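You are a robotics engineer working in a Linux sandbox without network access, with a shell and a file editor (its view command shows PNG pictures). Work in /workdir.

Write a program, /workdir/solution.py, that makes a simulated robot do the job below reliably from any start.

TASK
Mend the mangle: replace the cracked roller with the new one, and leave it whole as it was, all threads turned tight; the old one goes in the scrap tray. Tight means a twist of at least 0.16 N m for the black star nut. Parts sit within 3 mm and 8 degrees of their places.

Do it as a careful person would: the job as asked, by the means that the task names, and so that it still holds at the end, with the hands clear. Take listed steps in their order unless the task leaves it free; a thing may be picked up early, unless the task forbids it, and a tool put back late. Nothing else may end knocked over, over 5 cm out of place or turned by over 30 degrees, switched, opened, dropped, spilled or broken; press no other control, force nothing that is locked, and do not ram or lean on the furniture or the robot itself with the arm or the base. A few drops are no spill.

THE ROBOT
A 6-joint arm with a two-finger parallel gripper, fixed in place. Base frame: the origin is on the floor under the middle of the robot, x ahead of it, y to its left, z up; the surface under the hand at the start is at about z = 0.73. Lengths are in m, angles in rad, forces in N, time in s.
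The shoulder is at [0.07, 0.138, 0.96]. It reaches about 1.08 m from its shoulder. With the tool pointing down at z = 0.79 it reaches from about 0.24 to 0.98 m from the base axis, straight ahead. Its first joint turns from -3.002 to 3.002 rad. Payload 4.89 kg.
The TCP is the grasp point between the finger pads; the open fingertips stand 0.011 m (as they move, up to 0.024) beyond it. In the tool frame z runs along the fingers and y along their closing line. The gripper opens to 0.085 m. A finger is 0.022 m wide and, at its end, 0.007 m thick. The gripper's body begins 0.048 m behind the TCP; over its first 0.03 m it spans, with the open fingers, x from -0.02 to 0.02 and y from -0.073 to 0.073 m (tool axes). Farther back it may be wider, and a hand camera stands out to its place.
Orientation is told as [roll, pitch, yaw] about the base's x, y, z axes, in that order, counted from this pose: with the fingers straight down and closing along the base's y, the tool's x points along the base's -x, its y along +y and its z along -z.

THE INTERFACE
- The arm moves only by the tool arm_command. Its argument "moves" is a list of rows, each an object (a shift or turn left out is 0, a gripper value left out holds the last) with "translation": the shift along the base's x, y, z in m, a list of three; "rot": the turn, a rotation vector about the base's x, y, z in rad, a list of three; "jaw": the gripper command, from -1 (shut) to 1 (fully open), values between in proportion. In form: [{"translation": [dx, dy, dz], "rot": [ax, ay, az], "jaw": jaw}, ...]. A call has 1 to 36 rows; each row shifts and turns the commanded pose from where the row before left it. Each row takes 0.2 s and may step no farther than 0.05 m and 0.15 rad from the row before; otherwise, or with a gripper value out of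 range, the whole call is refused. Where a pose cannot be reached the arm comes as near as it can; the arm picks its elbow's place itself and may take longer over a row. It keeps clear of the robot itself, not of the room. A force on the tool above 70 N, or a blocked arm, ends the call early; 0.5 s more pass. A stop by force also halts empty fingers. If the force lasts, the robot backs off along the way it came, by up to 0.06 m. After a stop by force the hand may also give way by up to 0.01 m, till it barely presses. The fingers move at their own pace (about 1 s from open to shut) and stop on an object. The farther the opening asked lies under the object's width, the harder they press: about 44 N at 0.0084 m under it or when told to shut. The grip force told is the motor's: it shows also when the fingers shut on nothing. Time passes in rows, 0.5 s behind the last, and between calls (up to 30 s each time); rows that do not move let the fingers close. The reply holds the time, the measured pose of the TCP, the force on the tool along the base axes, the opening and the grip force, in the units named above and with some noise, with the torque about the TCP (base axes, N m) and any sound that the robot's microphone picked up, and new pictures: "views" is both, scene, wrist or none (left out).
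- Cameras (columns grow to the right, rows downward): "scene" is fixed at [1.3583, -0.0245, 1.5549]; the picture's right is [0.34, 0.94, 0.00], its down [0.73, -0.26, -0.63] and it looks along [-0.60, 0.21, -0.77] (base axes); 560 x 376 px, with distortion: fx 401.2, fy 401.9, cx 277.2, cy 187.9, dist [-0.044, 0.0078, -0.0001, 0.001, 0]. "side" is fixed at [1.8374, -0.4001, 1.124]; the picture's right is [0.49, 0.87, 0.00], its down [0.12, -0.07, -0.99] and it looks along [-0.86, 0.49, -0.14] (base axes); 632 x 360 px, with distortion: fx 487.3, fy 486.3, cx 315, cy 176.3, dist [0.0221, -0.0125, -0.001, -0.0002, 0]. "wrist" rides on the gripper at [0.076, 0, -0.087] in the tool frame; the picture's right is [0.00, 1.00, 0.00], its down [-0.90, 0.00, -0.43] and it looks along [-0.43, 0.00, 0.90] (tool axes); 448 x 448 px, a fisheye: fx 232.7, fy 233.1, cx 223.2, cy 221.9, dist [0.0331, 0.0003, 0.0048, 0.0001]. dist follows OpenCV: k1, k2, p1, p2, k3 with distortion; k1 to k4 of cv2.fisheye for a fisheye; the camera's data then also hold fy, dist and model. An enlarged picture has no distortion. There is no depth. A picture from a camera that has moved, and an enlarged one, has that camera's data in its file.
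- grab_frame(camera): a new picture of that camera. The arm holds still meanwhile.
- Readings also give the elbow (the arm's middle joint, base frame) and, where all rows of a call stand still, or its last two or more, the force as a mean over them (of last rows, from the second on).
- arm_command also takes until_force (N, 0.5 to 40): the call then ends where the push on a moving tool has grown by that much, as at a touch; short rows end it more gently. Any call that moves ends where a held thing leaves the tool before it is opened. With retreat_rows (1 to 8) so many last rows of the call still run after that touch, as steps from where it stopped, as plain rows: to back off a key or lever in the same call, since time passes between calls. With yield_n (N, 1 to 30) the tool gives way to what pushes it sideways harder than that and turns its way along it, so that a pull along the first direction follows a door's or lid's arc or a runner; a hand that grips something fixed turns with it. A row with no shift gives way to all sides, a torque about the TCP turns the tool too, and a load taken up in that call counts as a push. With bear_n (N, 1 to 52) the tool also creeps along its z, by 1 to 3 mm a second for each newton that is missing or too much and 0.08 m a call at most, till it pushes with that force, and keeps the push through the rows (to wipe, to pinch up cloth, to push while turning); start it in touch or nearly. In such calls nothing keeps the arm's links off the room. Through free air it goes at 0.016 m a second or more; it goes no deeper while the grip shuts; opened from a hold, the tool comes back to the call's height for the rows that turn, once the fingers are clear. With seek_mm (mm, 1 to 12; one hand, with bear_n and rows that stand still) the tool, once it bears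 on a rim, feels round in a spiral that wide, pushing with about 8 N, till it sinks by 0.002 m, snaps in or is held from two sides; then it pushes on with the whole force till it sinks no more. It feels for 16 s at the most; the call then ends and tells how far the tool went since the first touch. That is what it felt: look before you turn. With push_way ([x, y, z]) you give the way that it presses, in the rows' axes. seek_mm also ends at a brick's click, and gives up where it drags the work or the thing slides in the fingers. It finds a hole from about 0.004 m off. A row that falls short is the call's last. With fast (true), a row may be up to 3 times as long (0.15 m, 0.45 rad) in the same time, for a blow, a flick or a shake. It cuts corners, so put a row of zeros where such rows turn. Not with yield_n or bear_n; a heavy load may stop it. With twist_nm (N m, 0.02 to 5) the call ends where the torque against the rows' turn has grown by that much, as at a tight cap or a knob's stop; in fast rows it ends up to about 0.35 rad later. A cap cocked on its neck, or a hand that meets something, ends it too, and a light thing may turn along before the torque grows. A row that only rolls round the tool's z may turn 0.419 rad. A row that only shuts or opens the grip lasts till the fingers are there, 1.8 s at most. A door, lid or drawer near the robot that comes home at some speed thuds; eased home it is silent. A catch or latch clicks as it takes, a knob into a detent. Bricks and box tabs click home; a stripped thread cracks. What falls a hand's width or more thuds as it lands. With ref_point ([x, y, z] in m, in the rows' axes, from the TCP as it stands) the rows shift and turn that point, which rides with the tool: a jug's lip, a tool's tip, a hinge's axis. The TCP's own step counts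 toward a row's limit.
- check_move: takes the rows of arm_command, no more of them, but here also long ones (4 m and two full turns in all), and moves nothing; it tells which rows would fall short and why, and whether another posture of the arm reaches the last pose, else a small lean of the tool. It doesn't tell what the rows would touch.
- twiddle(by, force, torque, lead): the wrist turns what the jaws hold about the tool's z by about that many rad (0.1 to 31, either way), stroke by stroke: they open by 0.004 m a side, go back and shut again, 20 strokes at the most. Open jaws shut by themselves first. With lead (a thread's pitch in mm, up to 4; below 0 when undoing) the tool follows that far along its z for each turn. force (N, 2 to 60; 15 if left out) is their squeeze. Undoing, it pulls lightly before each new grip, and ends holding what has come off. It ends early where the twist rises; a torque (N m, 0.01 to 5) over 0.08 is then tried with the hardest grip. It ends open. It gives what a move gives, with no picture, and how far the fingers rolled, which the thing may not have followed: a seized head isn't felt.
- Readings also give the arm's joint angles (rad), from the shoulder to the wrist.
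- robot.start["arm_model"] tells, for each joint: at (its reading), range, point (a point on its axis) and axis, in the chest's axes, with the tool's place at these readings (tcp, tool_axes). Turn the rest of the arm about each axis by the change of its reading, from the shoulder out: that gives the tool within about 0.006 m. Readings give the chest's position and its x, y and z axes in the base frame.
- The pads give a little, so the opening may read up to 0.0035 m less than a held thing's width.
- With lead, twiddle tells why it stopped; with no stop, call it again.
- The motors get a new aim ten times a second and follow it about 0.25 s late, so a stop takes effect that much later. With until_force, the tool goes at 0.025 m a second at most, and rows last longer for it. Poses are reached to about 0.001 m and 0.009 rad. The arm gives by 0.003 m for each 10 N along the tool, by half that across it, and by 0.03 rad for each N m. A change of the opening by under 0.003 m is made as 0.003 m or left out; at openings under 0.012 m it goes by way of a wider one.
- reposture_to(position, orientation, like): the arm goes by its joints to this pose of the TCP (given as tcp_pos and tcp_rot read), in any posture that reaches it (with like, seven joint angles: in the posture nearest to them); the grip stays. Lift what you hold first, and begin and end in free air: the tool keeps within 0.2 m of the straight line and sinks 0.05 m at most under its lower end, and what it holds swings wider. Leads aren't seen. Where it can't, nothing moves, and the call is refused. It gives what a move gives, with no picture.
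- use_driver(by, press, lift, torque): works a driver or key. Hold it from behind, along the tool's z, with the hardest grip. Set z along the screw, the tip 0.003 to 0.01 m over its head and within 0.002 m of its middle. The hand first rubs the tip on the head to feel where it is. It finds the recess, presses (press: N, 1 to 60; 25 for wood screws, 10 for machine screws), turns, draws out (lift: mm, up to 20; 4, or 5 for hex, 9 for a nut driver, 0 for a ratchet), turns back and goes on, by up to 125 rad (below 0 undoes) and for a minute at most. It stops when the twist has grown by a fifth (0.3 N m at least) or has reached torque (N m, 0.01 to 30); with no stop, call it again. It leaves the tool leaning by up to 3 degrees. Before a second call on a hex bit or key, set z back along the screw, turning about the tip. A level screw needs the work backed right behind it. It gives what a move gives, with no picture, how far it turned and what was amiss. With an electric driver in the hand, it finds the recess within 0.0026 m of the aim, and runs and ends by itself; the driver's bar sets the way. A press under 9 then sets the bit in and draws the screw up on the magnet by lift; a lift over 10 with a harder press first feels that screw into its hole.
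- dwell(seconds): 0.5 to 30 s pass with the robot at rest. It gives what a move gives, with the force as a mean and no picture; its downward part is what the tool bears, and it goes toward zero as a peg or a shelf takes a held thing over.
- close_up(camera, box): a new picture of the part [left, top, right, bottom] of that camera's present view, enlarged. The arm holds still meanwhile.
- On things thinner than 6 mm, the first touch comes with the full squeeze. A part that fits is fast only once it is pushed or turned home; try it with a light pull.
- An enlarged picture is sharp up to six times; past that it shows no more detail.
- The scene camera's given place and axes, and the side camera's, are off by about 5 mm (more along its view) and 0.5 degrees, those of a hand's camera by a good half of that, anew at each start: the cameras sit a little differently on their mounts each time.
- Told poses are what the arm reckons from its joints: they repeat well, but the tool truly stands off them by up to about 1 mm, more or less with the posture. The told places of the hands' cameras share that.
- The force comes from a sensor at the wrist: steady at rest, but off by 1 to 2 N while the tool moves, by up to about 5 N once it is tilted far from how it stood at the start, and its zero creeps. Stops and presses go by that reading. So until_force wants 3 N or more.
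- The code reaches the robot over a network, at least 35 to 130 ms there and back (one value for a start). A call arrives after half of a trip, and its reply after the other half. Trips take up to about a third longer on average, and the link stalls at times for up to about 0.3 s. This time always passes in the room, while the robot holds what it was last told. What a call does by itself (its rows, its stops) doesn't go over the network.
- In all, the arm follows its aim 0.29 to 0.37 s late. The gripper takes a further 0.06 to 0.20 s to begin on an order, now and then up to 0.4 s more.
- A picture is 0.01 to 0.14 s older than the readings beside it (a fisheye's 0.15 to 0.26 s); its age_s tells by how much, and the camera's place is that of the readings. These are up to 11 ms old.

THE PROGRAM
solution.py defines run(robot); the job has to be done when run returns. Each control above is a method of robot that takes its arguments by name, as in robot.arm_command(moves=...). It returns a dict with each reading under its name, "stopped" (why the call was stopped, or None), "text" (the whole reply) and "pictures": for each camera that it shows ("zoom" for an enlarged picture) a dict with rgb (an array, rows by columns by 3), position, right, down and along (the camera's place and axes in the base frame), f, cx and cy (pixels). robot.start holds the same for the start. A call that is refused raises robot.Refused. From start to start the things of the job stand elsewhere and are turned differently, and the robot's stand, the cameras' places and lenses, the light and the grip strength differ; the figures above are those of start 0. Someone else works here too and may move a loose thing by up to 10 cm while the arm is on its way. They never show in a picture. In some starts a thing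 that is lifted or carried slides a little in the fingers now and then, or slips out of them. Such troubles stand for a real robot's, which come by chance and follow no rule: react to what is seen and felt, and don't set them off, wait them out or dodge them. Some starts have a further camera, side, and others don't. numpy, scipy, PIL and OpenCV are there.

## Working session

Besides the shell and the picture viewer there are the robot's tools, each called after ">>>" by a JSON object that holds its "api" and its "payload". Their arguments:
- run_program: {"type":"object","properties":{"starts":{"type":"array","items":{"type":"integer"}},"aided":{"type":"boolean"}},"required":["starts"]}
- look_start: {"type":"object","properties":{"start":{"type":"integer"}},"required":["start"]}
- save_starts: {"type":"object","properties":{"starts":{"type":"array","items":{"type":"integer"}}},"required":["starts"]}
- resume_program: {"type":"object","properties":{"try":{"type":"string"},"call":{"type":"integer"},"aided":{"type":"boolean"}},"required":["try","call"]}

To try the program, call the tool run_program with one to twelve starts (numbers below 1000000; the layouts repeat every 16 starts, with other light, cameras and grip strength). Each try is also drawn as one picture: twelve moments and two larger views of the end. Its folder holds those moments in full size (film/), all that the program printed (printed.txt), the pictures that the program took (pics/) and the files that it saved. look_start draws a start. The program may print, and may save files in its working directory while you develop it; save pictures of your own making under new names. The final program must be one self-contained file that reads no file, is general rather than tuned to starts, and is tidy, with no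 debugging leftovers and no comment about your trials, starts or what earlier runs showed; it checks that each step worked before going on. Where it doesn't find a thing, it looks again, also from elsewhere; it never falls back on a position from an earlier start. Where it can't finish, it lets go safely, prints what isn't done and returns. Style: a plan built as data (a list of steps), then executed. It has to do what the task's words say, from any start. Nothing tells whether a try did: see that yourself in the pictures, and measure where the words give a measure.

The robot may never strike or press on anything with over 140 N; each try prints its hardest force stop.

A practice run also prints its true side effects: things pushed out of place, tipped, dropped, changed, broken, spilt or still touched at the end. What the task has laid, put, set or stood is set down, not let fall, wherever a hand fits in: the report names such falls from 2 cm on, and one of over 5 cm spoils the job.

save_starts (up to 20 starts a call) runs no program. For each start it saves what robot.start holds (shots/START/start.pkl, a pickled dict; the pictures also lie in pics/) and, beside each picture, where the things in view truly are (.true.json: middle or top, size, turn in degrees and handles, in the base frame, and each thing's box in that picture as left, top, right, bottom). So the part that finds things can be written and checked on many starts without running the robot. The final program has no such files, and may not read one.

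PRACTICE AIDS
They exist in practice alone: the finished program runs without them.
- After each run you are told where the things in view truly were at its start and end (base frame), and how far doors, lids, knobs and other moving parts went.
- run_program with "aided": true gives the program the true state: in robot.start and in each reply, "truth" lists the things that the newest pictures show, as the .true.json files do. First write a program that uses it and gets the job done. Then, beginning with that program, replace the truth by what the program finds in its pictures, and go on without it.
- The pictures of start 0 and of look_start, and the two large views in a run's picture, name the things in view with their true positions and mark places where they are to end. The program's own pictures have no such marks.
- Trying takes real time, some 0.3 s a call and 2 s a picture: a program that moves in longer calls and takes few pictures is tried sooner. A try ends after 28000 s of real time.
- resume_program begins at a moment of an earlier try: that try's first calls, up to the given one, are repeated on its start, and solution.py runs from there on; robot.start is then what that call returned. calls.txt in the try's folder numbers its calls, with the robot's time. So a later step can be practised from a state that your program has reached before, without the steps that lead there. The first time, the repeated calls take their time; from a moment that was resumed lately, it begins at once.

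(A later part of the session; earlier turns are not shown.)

```bash
cd /workdir && grep -n "def drag_out\|def credit\|STEADY\|def wipe\|second_best\|def cramped\|def setbacks" dev/p*.py; ls dev; wc -l dev/p*.py
```

```text
dev/p1_model.py:61:def second_best(values):
dev/p3_arm.py:132:    def wipe(self, shift):
dev/p4_place.py:152:        score = second_best(view.agreement(thing.shape, pose, riders, not thing.seated) for view in views)
dev/p4_place.py:160:    def credit(self, views, part, pose):
dev/p4_place.py:164:            credit *= ramp(second_best(view.colouring(part.shape, pose) for view in views), 0.3, 0.8)
dev/p5_job.py:6:HOLDS, STEADY = 0.27, 0.21  # N m that a tight nut withstands backward, for a moment or for several steps
dev/p5_job.py:98:    def setbacks(self, part):
dev/p5_job.py:328:    def cramped(self, part):
dev/p5_job.py:332:    def drag_out(self, part):
dev/p5_job.py:446:            if twists[-1] > HOLDS or np.mean(twists[-4:]) > STEADY:
build.sh
cap
cap.py
capl.py
dbg.py
e1.py
e2.py
e3.py
e4.py
e5.py
e6.py
ed.py
fake.py
g1.py
g2.py
geo.py
geofit.pkl
lib0.py
m.png
m2.png
m3.png
margins.py
mk.sh
mont.py
old
p1_model.py
p2_vision.py
p3_arm.py
p4_place.py
p5_job.py
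replay.py
snaps.py
t1.py
t10.py
t11.py
t12.py
t13.py
t14.py
t15.py
t15b.py
t15c.py
t16.py
t2.py
t3.py
t4.py
t5.py
t6.py
t7.py
t8.py
t9.py
tail.py
tq.py
v17
v19
v20
vis.py
x_a.py
x_b.py
x_common.py
x_exp.py
x_exp2.py
x_exp3.py
x_lib.py
x_survey.py
x_tight.py
  299 dev/p1_model.py
  245 dev/p2_vision.py
  153 dev/p3_arm.py
  302 dev/p4_place.py
  629 dev/p5_job.py
 1628 total
```

```bash
cd /workdir && cat dev/p1_model.py dev/p2_vision.py
```

```text
"""Mends the mangle: takes it apart, scraps the cracked roller, fits the new one and closes it up again.

Things are found by matching their shapes to the pictures. The job itself is the list PLAN at the end.
Lengths are in m, angles in rad. The hand's frame has z up, y along the closing line and the camera at -x.
"""
import copy
import functools
import itertools

import cv2
import numpy as np
from scipy import ndimage
from scipy.linalg import block_diag
from scipy.spatial import ConvexHull
from scipy.spatial.transform import Rotation

X, Y, Z = np.eye(3)
TABLE = 0.73


# ---------------------------------------------------------------- geometry

def turn(vector):
    return Rotation.from_rotvec(vector).as_matrix()


def rotvec(matrix):
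    return Rotation.from_matrix(matrix).as_rotvec()


def norm(v):
    return np.linalg.norm(v, axis=-1)


def unit(v):
    return v / np.maximum(norm(v), 1e-12)[..., None]


def wrap(angle, period=2 * np.pi):
    return (angle + period / 2) % period - period / 2


def ramp(value, low, high):
    return np.clip((value - low) / (high - low), 0, 1)


def angle_between(a, b):
    return np.arctan2(norm(np.cross(a, b)), a @ b)


def swing(a, b):
    """The shortest turn, as a rotation vector, from direction a to direction b."""
    return unit(np.cross(a, b)) * angle_between(a, b)


def best(scored, default=None):
    """Of (score, item) pairs, the one with the highest score."""
    return max(scored, key=lambda pair: pair[0], default=default)


def second_best(values):
    return sorted(values)[-2:][0]


def ranked(scored, count):
    return sorted(scored, key=lambda pair: -pair[0])[:count]


class Pose:
    """A place p with axes R."""

    def __init__(self, p=(0, 0, 0), R=None):
        self.p = np.array(p, float)
        self.R = np.eye(3) if R is None else np.array(R, float)

    @staticmethod
    def flat(p, yaw):
        return Pose(p, turn(yaw * Z))

    @property
    def lean(self):
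        return swing(Z, self.R[:, 2])

    @property
    def yaw(self):
        level = turn(-self.lean) @ self.R
        return np.arctan2(level[1, 0], level[0, 0])

    def __call__(self, points):
        return np.asarray(points) @ self.R.T + self.p

    def __mul__(self, other):
        return Pose(self(other.p), self.R @ other.R)

    def __add__(self, shift):
        return Pose(self.p + shift, self.R)

    def inv(self):
        return Pose(-self.R.T @ self.p, self.R.T)

    def nudged(self, change):
        """Shifted by change[:3] and turned by change[3:], both in its own axes."""
        return self * Pose(change[:3], turn(change[3:]))

    def at_height(self, z):
        return Pose([self.p[0], self.p[1], z], self.R)


def circle(centre, axis, radius, n=24):
    axis = unit(np.array(axis, float))
    u = unit(np.cross(Y if abs(axis[1]) < 0.9 else X, axis))
    angles = np.arange(n)[:, None] * 2 * np.pi / n
    return np.array(centre) + np.reshape(radius, (-1, 1)) * (np.cos(angles) * u + np.sin(angles) * np.cross(axis, u))


class Shape:
    """A rigid thing made of coloured convex pieces: what it hides and which edges it shows."""

    def __init__(self, spacing=0.002):
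        self.spacing = spacing
        self.pieces, self.rods = [], []
        self.corners, self.points, self.tangents = np.zeros((3, 0, 3))

    def spread(self, a, b):
        n = max(1, round(norm(b - a) / self.spacing))
        return a + (np.arange(n)[:, None] + 0.5) / n * (b - a)

    def line(self, a, b):
        points = self.spread(a, b)
        self.points = np.vstack([self.points, points])
        self.tangents = np.vstack([self.tangents, np.tile(unit(b - a), (len(points), 1))])

    def loop(self, corners):
        for a, b in zip(corners, np.roll(corners, -1, 0)):
            self.line(a, b)
        return self

    def piece(self, corners, colour=None):
        self.pieces.append((np.unique(ConvexHull(corners).equations.round(6), axis=0), colour))
        self.corners = np.vstack([self.corners, corners])
        return self

    def prism(self, outline, lift, colour=None, edges=True):
        outline = np.array(outline, float)
        if edges:
            self.loop(outline).loop(outline + lift)
            for corner in outline:
                self.line(corner, corner + lift)
        return self.piece(np.vstack([outline, outline + lift]), colour)

    def box(self, xs, ys, zs, colour=None, edges=True):
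        foot = [(xs[i], ys[j], zs[0]) for i, j in ((0, 0), (1, 0), (1, 1), (0, 1))]
        return self.prism(foot, (zs[1] - zs[0]) * Z, colour, edges)

    def rod(self, a, b, radius, colour=None, rims=(0, 1), edges=True):
        ends = np.array([a, b], float)
        circles = [circle(end, ends[1] - ends[0], radius) for end in ends]
        if edges:
            self.rods.append((*ends, radius))
            for k in rims:
                self.loop(circles[k])
        return self.piece(np.vstack(circles), colour)

    def joined(self, others):
        """One shape of this one and of (shape, pose) pairs."""
        whole = Shape(self.spacing)
        for shape, pose in [(self, Pose())] + list(others):
            whole.corners = np.vstack([whole.corners, pose(shape.corners)])
            whole.points = np.vstack([whole.points, pose(shape.points)])
            whole.tangents = np.vstack([whole.tangents, shape.tangents @ pose.R.T])
            whole.rods += [(pose(a), pose(b), radius) for a, b, radius in shape.rods]
            for planes, colour in shape.pieces:
                normals = planes[:, :3] @ pose.R.T
                whole.pieces.append((np.c_[normals, planes[:, 3] - normals @ pose.p], colour))
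        return whole

    def edges(self, eye):
        """Edge points and their directions, with the outlines of the round pieces as seen from eye."""
        points, tangents = [self.points], [self.tangents]
        for a, b, radius in self.rods:
            axis, spine = unit(b - a), self.spread(a, b)
            out = (eye - a) - ((eye - a) @ axis) * axis
            cos = radius / max(norm(out), radius)
            for side in (-1, 1):
                points.append(spine + radius * (cos * unit(out) + side * np.sqrt(1 - cos ** 2) * np.cross(axis, unit(out))))
                tangents.append(np.tile(axis, (len(spine), 1)))
        return np.vstack(points), np.vstack(tangents)

    def hits(self, eye, points, slack=0.0):
        """For each piece, at which share of the way from eye to each point it is met (inf: not at all)."""
        shares = []
        for planes, _ in self.pieces:
            rate = (points - eye) @ planes[:, :3].T
            rate[np.abs(rate) < 1e-12] = 1e-12
            crossing = -(planes[:, :3] @ eye + planes[:, 3] + slack) / rate
            enter = np.maximum(np.where(rate < 0, crossing, 0).max(1), 0)
            leave = np.minimum(np.where(rate > 0, crossing, 1).min(1), 1)
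            shares.append(np.where(enter < leave, enter, np.inf))
        return np.array(shares)

    def hides(self, eye, points):
        return np.isfinite(self.hits(eye, points, 0.0003)).any(0)

    def gap(self, points, painted=False):
        """About how near the nearest of the points comes; painted: to the coloured pieces alone."""
        return min((points @ planes[:, :3].T + planes[:, 3]).max(1).min() for planes, colour in self.pieces if colour or not painted)


def both(value):
    return -value, value


# ---------------------------------------------------------------- the mangle's parts and the hand

BASE_TOP, STUD_X, STUD_TOP, CHEEK_X = 0.0123, 0.12, 0.1296, 0.095
PITCH = 0.00125
FREE_RUN = 0.008  # a nut rests on the start of its thread this far above its seat


def frame_shape():
    """The frame; its origin is on the table under the bar's middle. Room for the crank is kept at both ends."""
    shape = Shape(0.003).box(both(0.1341), both(0.0541), (0, BASE_TOP), 'green')
    cheek = ((0.0107, BASE_TOP), (0.0428, BASE_TOP), (0.0225, 0.08), (0.0145, 0.08), (0.0107, 0.0747))
    for end in (-1, 1):
        for side in (-1, 1):
            shape.prism([(end * 0.0882, side * y, z) for y, z in cheek], end * 0.0138 * X, 'green')
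        shape.box(sorted((end * 0.088, end * 0.128)), both(0.011), (BASE_TOP, 0.047), 'green', edges=False)
        shape.rod((end * STUD_X, 0, 0.05), (end * STUD_X, 0, STUD_TOP - 0.001), 0.0039, rims=())
        shape.loop(circle((end * STUD_X, 0, STUD_TOP), Z, 0.003))
        shape.rod((end * 0.138, 0, 0.03), (end * 0.148, 0, 0.03), 0.028, edges=False)
        shape.rod((end * 0.148, 0, 0.03), (end * 0.18, 0, 0.03), 0.02, edges=False)
    return shape.rod((-0.08, 0, 0.0294), (0.08, 0, 0.0294), 0.015, 'cream')


def bar_shape():
    shape = Shape().box(both(0.1351), both(0.014), both(0.006), 'wood')
    for end in (-1, 1):
        shape.loop(circle((end * STUD_X, 0, 0.006), Z, 0.0045))
    return shape


def nut_shape():
    """A star with six lobes on a round hub."""
    radii = 0.0137 + 0.00113 * np.cos(np.arange(48) * np.pi / 4)
    star = circle(-0.003 * Z, Z, radii, 48)
    shape = Shape().rod(-0.003 * Z, 0.008 * Z, 0.0126, 'black', edges=False).rod(-0.008 * Z, -0.003 * Z, 0.0077, 'black', rims=(0,))
    for lobe in (0, 8, 16):
        shape.prism(star[lobe + np.r_[-2:3, 22:27]], 0.011 * Z, 'black', edges=False)
    return shape.loop(star).loop(star + 0.011 * Z).loop(circle(0.008 * Z, Z, radii[::2] * 0.328)).loop(circle(-0.008 * Z, Z, 0.0042, 16))


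def block_shape():
    shape = Shape(0.001).box(both(0.0077), both(0.01), (-0.013, 0.0126), 'wood')
    for end in (-1, 1):
        shape.box(sorted((end * 0.0077, end * 0.0116)), both(0.016), (-0.0062, 0.0126), 'wood')
    return shape


def roller_shape(colour):
    shape = Shape().rod(-0.0799 * X, 0.0799 * X, 0.0148, colour)
    for end in (-X, X):
        shape.rod(0.0799 * end, 0.0868 * end, 0.0123, rims=(1,)).rod(0.0868 * end, 0.1036 * end, 0.0091, 'wood', rims=(1,))
    return shape


def tray_shape():
    shape = Shape(0.004).box(both(0.12), both(0.045), (0, 0.004), 'pale', edges=False)
    arc = np.radians([0, 30, 60, 90])
    for radius in (0.0115, 0.015):
        shape.loop(np.array([(sx * 0.11 + radius * np.cos(a), sy * 0.035 + radius * np.sin(a), 0.03)
                             for k, (sx, sy) in enumerate(((1, 1), (-1, 1), (-1, -1), (1, -1))) for a in arc + k * np.pi / 2]))
    shape.corners = np.vstack([shape.corners, shape.points])
    return shape


def fingertip(width):
    """How far the fingertips stand below the TCP at this opening."""
    return np.interp(width, [0.0, 0.03, 0.05, 0.07, 0.085], [0.024, 0.023, 0.021, 0.0163, 0.011])


@functools.lru_cache(maxsize=32)
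def hand_shape(width, ample=False):
    """The hand as it hides things from its camera; ample: with that camera and the wrist, as it needs room."""
    tip, half = -fingertip(width), width / 2
    shape = Shape().box(both(0.03), both(0.045), (0.054, 0.16), edges=False)
    if ample:
        shape.box((-0.105, -0.03), both(0.025), (0.06, 0.13), edges=False)
        shape.rod(0.054 * Z, 0.07 * Z, 0.045, edges=False).rod(0.07 * Z, 0.3 * Z, 0.06, edges=False)
    link = [(half + 0.002, tip + 0.034), (half + 0.034, tip + 0.034), (0.075, 0.07), (0.06, 0.1), (0.004, 0.1), (0.004, 0.07)]
    for side in (-1, 1):
        shape.box(both(0.0125), sorted((side * (half - 0.0003), side * (half + 0.011))), (tip - 0.0015, tip + 0.04), edges=False)
        shape.prism([(-0.021, side * y, z) for y, z in link], 0.042 * X, edges=False)
    return shape


FRAME, BAR, NUT, BLOCK, TRAY = frame_shape(), bar_shape(), nut_shape(), block_shape(), tray_shape()
OLD_ROLLER, NEW_ROLLER = roller_shape('wood'), roller_shape('cream')
SHUT_TIPS = np.array([(x, y, -fingertip(0)) for x in both(0.011) for y in both(0.007)])
CRADLE = Shape(0.003).box(both(0.115), both(0.035), (0, 0.005), 'sage')


# ---------------------------------------------------------------- pictures

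class View:
    """One picture with its camera. fix corrects the camera's told place; blockers are (shape, pose) pairs in the way."""

    def __init__(self, picture, fix=np.zeros(6), blockers=()):
        self.rgb = cv2.GaussianBlur(np.asarray(picture['rgb'], np.float32), (0, 0), 0.8)
        axes = np.array([picture['right'], picture['down'], picture['along']]).T
        self.told = Pose(picture['position'], Rotation.from_matrix(axes).as_matrix())
        self.camera = self.told.nudged(fix)
        self.focal = np.array([picture['f'], picture.get('fy', picture['f'])])
        self.centre = np.array([picture['cx'], picture['cy']])
        self.dist = picture.get('dist')
        self.fisheye = picture.get('model') == 'fisheye'
        self.blockers = list(blockers)
        self.grey = np.array([100.0, 102.0, 104.0])

    def correct(self, fix):
        self.camera = self.told.nudged(fix)

    def past(self, blockers):
        """The same view with more things in the way."""
        view = copy.copy(self)
        view.blockers = self.blockers + list(blockers)
        return view

    def project(self, points, camera=None):
        v = (camera or self.camera).inv()(points)
        if self.fisheye:
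            out = np.maximum(np.hypot(v[..., 0], v[..., 1]), 1e-9)
            angle = np.minimum(np.arctan2(out, v[..., 2]), 1.5)
            xy = v[..., :2] * (angle * np.polyval([*self.dist[::-1], 1], angle ** 2) / out)[..., None]
        else:
            xy = np.clip(v[..., :2] / np.maximum(v[..., 2:], 1e-3), -1.5, 1.5)
            if self.dist is not None:
                k1, k2, p1, p2, k3 = self.dist
                x, y = xy[..., 0], xy[..., 1]
                s = x * x + y * y
                gain = np.polyval([k3, k2, k1, 1], s)
                xy = np.stack([x * gain + 2 * p1 * x * y + p2 * (s + 2 * x * x),
                               y * gain + p1 * (s + 2 * y * y) + 2 * p2 * x * y], -1)
        return xy * self.focal + self.centre

    def sees(self, points, others=()):
        uv = self.project(points)
        size = np.array(self.rgb.shape[1::-1])
        seen = ((uv >= 2) & (uv <= size - 3)).all(-1)
        if self.fisheye:
            seen &= norm(uv - self.centre) < 0.56 * size[0]
        for shape, pose in list(others) + self.blockers:
            if seen.any():
                seen[seen] = ~shape.hides(pose.inv()(self.camera.p), pose.inv()(points[seen]))
        return seen

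    def sample(self, uv):
        uv = np.asarray(uv, np.float32).reshape(len(uv), -1, 2)
        return cv2.remap(self.rgb, uv[..., 0], uv[..., 1], cv2.INTER_LINEAR, borderMode=cv2.BORDER_REPLICATE)

    def balance(self, table_points, others=()):
        """Takes the bare table's colour as the measure for all colours in this picture."""
        seen = table_points[self.sees(table_points, others)]
        if len(seen) >= 10:
            self.grey = np.median(self.sample(self.project(seen))[:, 0], axis=0)

    def likeness(self, rgb, colour):
        """How well pixels suit a named colour, from 0 to 1."""
        red, green, blue = np.moveaxis(np.log((rgb + 8) / (self.grey + 8)), -1, 0).astype(np.float32)
        warm, verdant, light = red - blue, green - (red + blue) / 2, (red + green + blue) / 3
        neutral = ramp(np.hypot(warm / 1.8, verdant), 0.13, 0.07)
        if colour == 'green':
            return ramp(verdant, 0.08, 0.2) * ramp(green - red, 0.08, 0.2)
        if colour == 'wood':
            glaring = ramp(rgb[..., 0], 230, 248) * ramp(warm, 0.1, 0.25)
            return np.maximum(ramp(warm, 0.35, 0.55) * ramp(green - red, 0.0, -0.1), glaring).astype(np.float32)
        if colour == 'cream':
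            return ramp(light, 0.1, 0.4) * ramp(warm, 0.0, 0.12) * ramp(warm, 0.65, 0.5)
        if colour == 'sage':
            return ramp(verdant, 0.04, 0.09) * ramp(light, -0.3, 0.0)
        if colour == 'black':
            return ramp(light, 0.15, -0.5) * ramp(np.hypot(warm / 1.8, verdant), 0.3, 0.15)
        if colour == 'pale':
            return ramp(light, -0.2, 0.3) * ramp(np.hypot(warm / 1.8, verdant), 0.25, 0.15)
        return neutral * ramp(light, -1.4, -0.9) * ramp(light, 0.75, 0.5)

    def top_view(self, grid, z):
        """The picture laid out on a level grid at height z, and where on it there is something to see."""
        points = np.dstack([grid, np.full(grid.shape[:2], z)])
        coarse = points[::3, ::3]
        seen = self.sees(coarse.reshape(-1, 3)).reshape(coarse.shape[:2])
        seen = ndimage.binary_erosion(seen, border_value=1).repeat(3, 0).repeat(3, 1)[:len(grid), :grid.shape[1]]
        return self.sample(self.project(points)), seen

    def trace(self, shape, pose, reach, others=()):
        """For each visible edge point of the shape: the picture's edge within reach (m) of it, and how clear it is."""
        points, tangents = shape.edges(pose.inv()(self.camera.p))
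        world = pose(points)
        uv = self.project(world)
        along = (self.project(world + 1e-4 * tangents @ pose.R.T) - uv) / 1e-4
        scale = self.focal[0] / norm(world - self.camera.p)
        keep = self.sees(world, [(shape, pose)] + list(others)) & (norm(along) > 0.25 * scale)
        if keep.sum() < 8:
            return None
        uv, along, scale = uv[keep], unit(along[keep]), scale[keep]
        across = along[:, ::-1] * [1, -1]
        span = np.maximum(reach * scale, 1.5)
        steps = np.arange(-np.ceil(span.max()) - 1.5, np.ceil(span.max()) + 1.6, 0.5)
        line = uv[:, None] + steps[:, None] * across[:, None]
        profile = sum(self.sample(line + k * along[:, None]) for k in (-1.2, 0, 1.2)) / 3
        slope = norm(profile[:, 2:] - profile[:, :-2]) / np.sqrt(profile[:, 1:-1].mean(2) / 100 + 0.15)
        before, peak, after = slope[:, :-2], slope[:, 1:-1], slope[:, 2:]
        offset = steps[2:-2] + 0.25 * (after - before) / np.maximum(2 * peak - before - after, 1e-6)
        clear = peak ** 2 / (peak ** 2 + 36)
        merit = np.where((peak >= before) & (peak > after) & (np.abs(offset) <= span[:, None]),
                         clear * np.sqrt(peak) * np.exp(-1.5 * np.minimum(offset / span[:, None], 9) ** 2), 0)
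        pick = np.arange(len(uv)), merit.argmax(1)
        shift = np.where(merit[pick] > 0, offset[pick], 0)
        return dict(points=points[keep], across=across, found=uv + shift[:, None] * across, shift=shift,
                    clear=np.where(merit[pick] > 0, clear[pick], 0), span=span, lengthwise=np.abs(tangents[keep, 0]) > 0.7)

    def agreement(self, shape, pose, others=(), strict=True):
        """The share of the shape's visible edges that the picture bears out; if strict, both along and across the shape."""
        edges = self.trace(shape, pose, 0.001, others)
        if edges is None:
            return 0.0
        borne = edges['clear'] * np.exp(-(edges['shift'] / edges['span']) ** 2)
        kinds = (borne[edges['lengthwise']], borne[~edges['lengthwise']]) if strict else (borne,)
        return float(min(kind.sum() / max(len(kind), 12) for kind in kinds))

    def colouring(self, shape, pose):
        """How well the picture's colours within the shape suit its own."""
        points = pose(0.7 * thin(shape.points, 80))
        points = points[self.sees(points)]
        return float(self.likeness(self.sample(self.project(points)), shape.pieces[0][1]).mean()) if len(points) else 0.0


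ON_TABLE = np.array([0.02, 0.02, 1e-5, 1e-5, 1e-5, 0.2])


def fit(views, shape, pose, slack=ON_TABLE, reach=0.004, others=(), fix=None, axes=np.eye(3)):
    """Moves a shape, by about slack along and round axes at most, till its edges lie on those in the views.

    others are (shape, pose) pairs that move with it and may hide it. Given the hand camera's
    correction fix, it refines that as well. Returns the pose and the correction.
    """
    free = 6 if fix is None else 12
    x = np.r_[np.zeros(6), np.zeros(6) if fix is None else fix]
    strain = block_diag(*[axes.T @ pose.R] * 2, np.eye(6)) / np.r_[slack, [0.003] * 3, [0.008] * 3][:, None]
    prior = (strain.T @ strain)[:free, :free]
    for span in np.r_[np.geomspace(reach, 0.0008, 6), 0.0008, 0.0008]:
        now = pose.nudged(x[:6])
        rows, misses, weights, scales = [], [], [], []
        for view in views:
            if fix is not None:
                view.correct(x[6:])
            edges = view.trace(shape, now, span, [(other, now * place) for other, place in others])
            if edges is None:
                continue

            def miss(y, view=view, edges=edges):
                camera = view.camera if fix is None else view.told.nudged(y[6:])
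                uv = view.project(pose.nudged(y[:6])(edges['points']), camera)
                return ((uv - edges['found']) * edges['across']).sum(1)

            misses.append(miss(x))
            rows.append(np.stack([(miss(x + 1e-6 * e) - misses[-1]) / 1e-6 for e in np.eye(12)[:free]], 1))
            weights.append(edges['clear'])
            scales.append(edges['span'] / 2)
        if not rows:
            break
        J, r, w, scale = np.vstack(rows), *map(np.concatenate, (misses, weights, scales))
        step = np.zeros(free)
        for _ in range(6):
            weighted = J.T * (0.1 * w / (1 + ((r + J @ step) / scale) ** 2) / scale ** 2)
            step = -np.linalg.solve(weighted @ J + prior, weighted @ r + prior @ x[:free])
        x[:free] += step
    return pose.nudged(x[:6]), x[6:]


def level_grid(centre, radius, cell):
    steps = np.arange(-round(radius / cell), round(radius / cell) + 1) * cell
    return np.dstack(np.meshgrid(centre[0] + steps, centre[1] + steps, indexing='ij'))


def thin(items, count):
    return items[np.unique(np.linspace(0, len(items) - 1, count).astype(int))] if len(items) else items


def stencil(shape, cell):
    """What the shape shows from above: rows of (feature, point, weight), where a feature is 'edge', 'hidden' or a colour."""
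    eye = 50 * Z
    points, tangents = shape.edges(eye)
    shown, lengthwise = ~shape.hides(eye, points) & (np.abs(tangents[:, 2]) < 0.3), np.abs(tangents[:, 0]) > 0.7
    marks = []
    for kind in (thin(np.flatnonzero(shown & lengthwise), 55), thin(np.flatnonzero(shown & ~lengthwise), 55)):
        marks += [('edge', points[k], 0.5 * np.exp(2j * np.arctan2(tangents[k, 0], -tangents[k, 1])) / len(kind)) for k in kind]
        marks += [('hidden', points[k], 0.5 / len(kind[::2])) for k in kind[::2]]
    size = np.abs(shape.corners[:, :2]).max()
    grid = level_grid((0, 0), size * 1.1 + 5 * cell + 0.006, max(cell, size / 40))
    floor = np.dstack([grid, np.full(grid.shape[:2], shape.corners[:, 2].min())]).reshape(-1, 3)
    shares = shape.hits(eye, floor - 0.001 * Z)
    covered = np.isfinite(shares).any(0)
    colours = np.array([colour or '' for _, colour in shape.pieces])[shares.argmin(0)]
    painted = np.unique(colours[covered & (colours != '')])
    for colour in painted:
        own = thin(np.flatnonzero(covered & (colours == colour)), 37)
        marks += [(colour, eye + shares[:, k].min() * (floor[k] - eye), 0.6 / len(own) / len(painted)) for k in own]
    gap = ndimage.distance_transform_edt(~covered.reshape(grid.shape[:2])).ravel() * max(cell, size / 40)
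    ring = thin(np.flatnonzero((gap > 0.1 * size + cell) & (gap <= 0.1 * size + 4 * cell + 0.004)), 37)
    return marks + [('table', floor[k], 0.4 / len(ring)) for k in ring]


def search(view, shape, z, centre, radius, cell, yaws, allowed=None, count=4):
    """The likeliest level poses of a shape with its origin at height z and at an allowed place, as (score, pose) pairs."""
    marks = stencil(shape, cell)
    rim = int(max(norm(point[:2]) for _, point, _ in marks) / cell) + 2
    grid = level_grid(centre, radius + rim * cell, cell)
    layer = max(2 * cell, 0.003)
    top = max(point[2] for _, point, _ in marks)
    marks = [(feature, round((top - point[2]) / layer), point, weight) for feature, point, weight in marks]
    pictures = {level: view.top_view(grid, z + top - level * layer) for level in {mark[1] for mark in marks}}
    maps = {}
    for feature, level in {mark[:2] for mark in marks}:
        rgb, seen = pictures[level]
        if feature == 'edge':
            slope = (cv2.Sobel(rgb, -1, 0, 1) + 1j * cv2.Sobel(rgb, -1, 1, 0)) / 8
            double = (slope ** 2).sum(2) / (rgb.mean(2) / 100 + 0.15)
            maps[feature, level] = (double / (np.abs(double) + 16) * seen).astype(np.complex64)
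        else:
            maps[feature, level] = np.where(seen, 0 if feature == 'hidden' else view.likeness(rgb, feature), 0.3).astype(np.float32)
    n = len(grid) - 2 * rim
    tops, top_yaw = np.full((n, n), -np.inf), np.zeros((n, n))
    for yaw in yaws:
        score, spin = np.zeros((n, n), np.float32), turn(yaw * Z)
        for feature, level, point, weight in marks:
            i, j = np.round(spin[:2] @ point / cell).astype(int) + rim
            patch = maps[feature, level][i:i + n, j:j + n]
            score += (patch * np.complex64(np.conj(weight * np.exp(2j * yaw)))).real if feature == 'edge' else patch * weight
        top_yaw[score > tops] = yaw
        tops = np.maximum(tops, score)
    peaks = tops == ndimage.maximum_filter(tops, 2 * max(3, rim // 3) + 1)
    peaks = np.argwhere(peaks & allowed(grid[rim:-rim, rim:-rim]) if allowed else peaks)
    peaks = sorted(map(tuple, peaks), key=lambda k: -tops[k])[:count]
    return [(float(tops[i, j]), Pose.flat([*grid[i + rim, j + rim], z], top_yaw[i, j])) for i, j in peaks]
```

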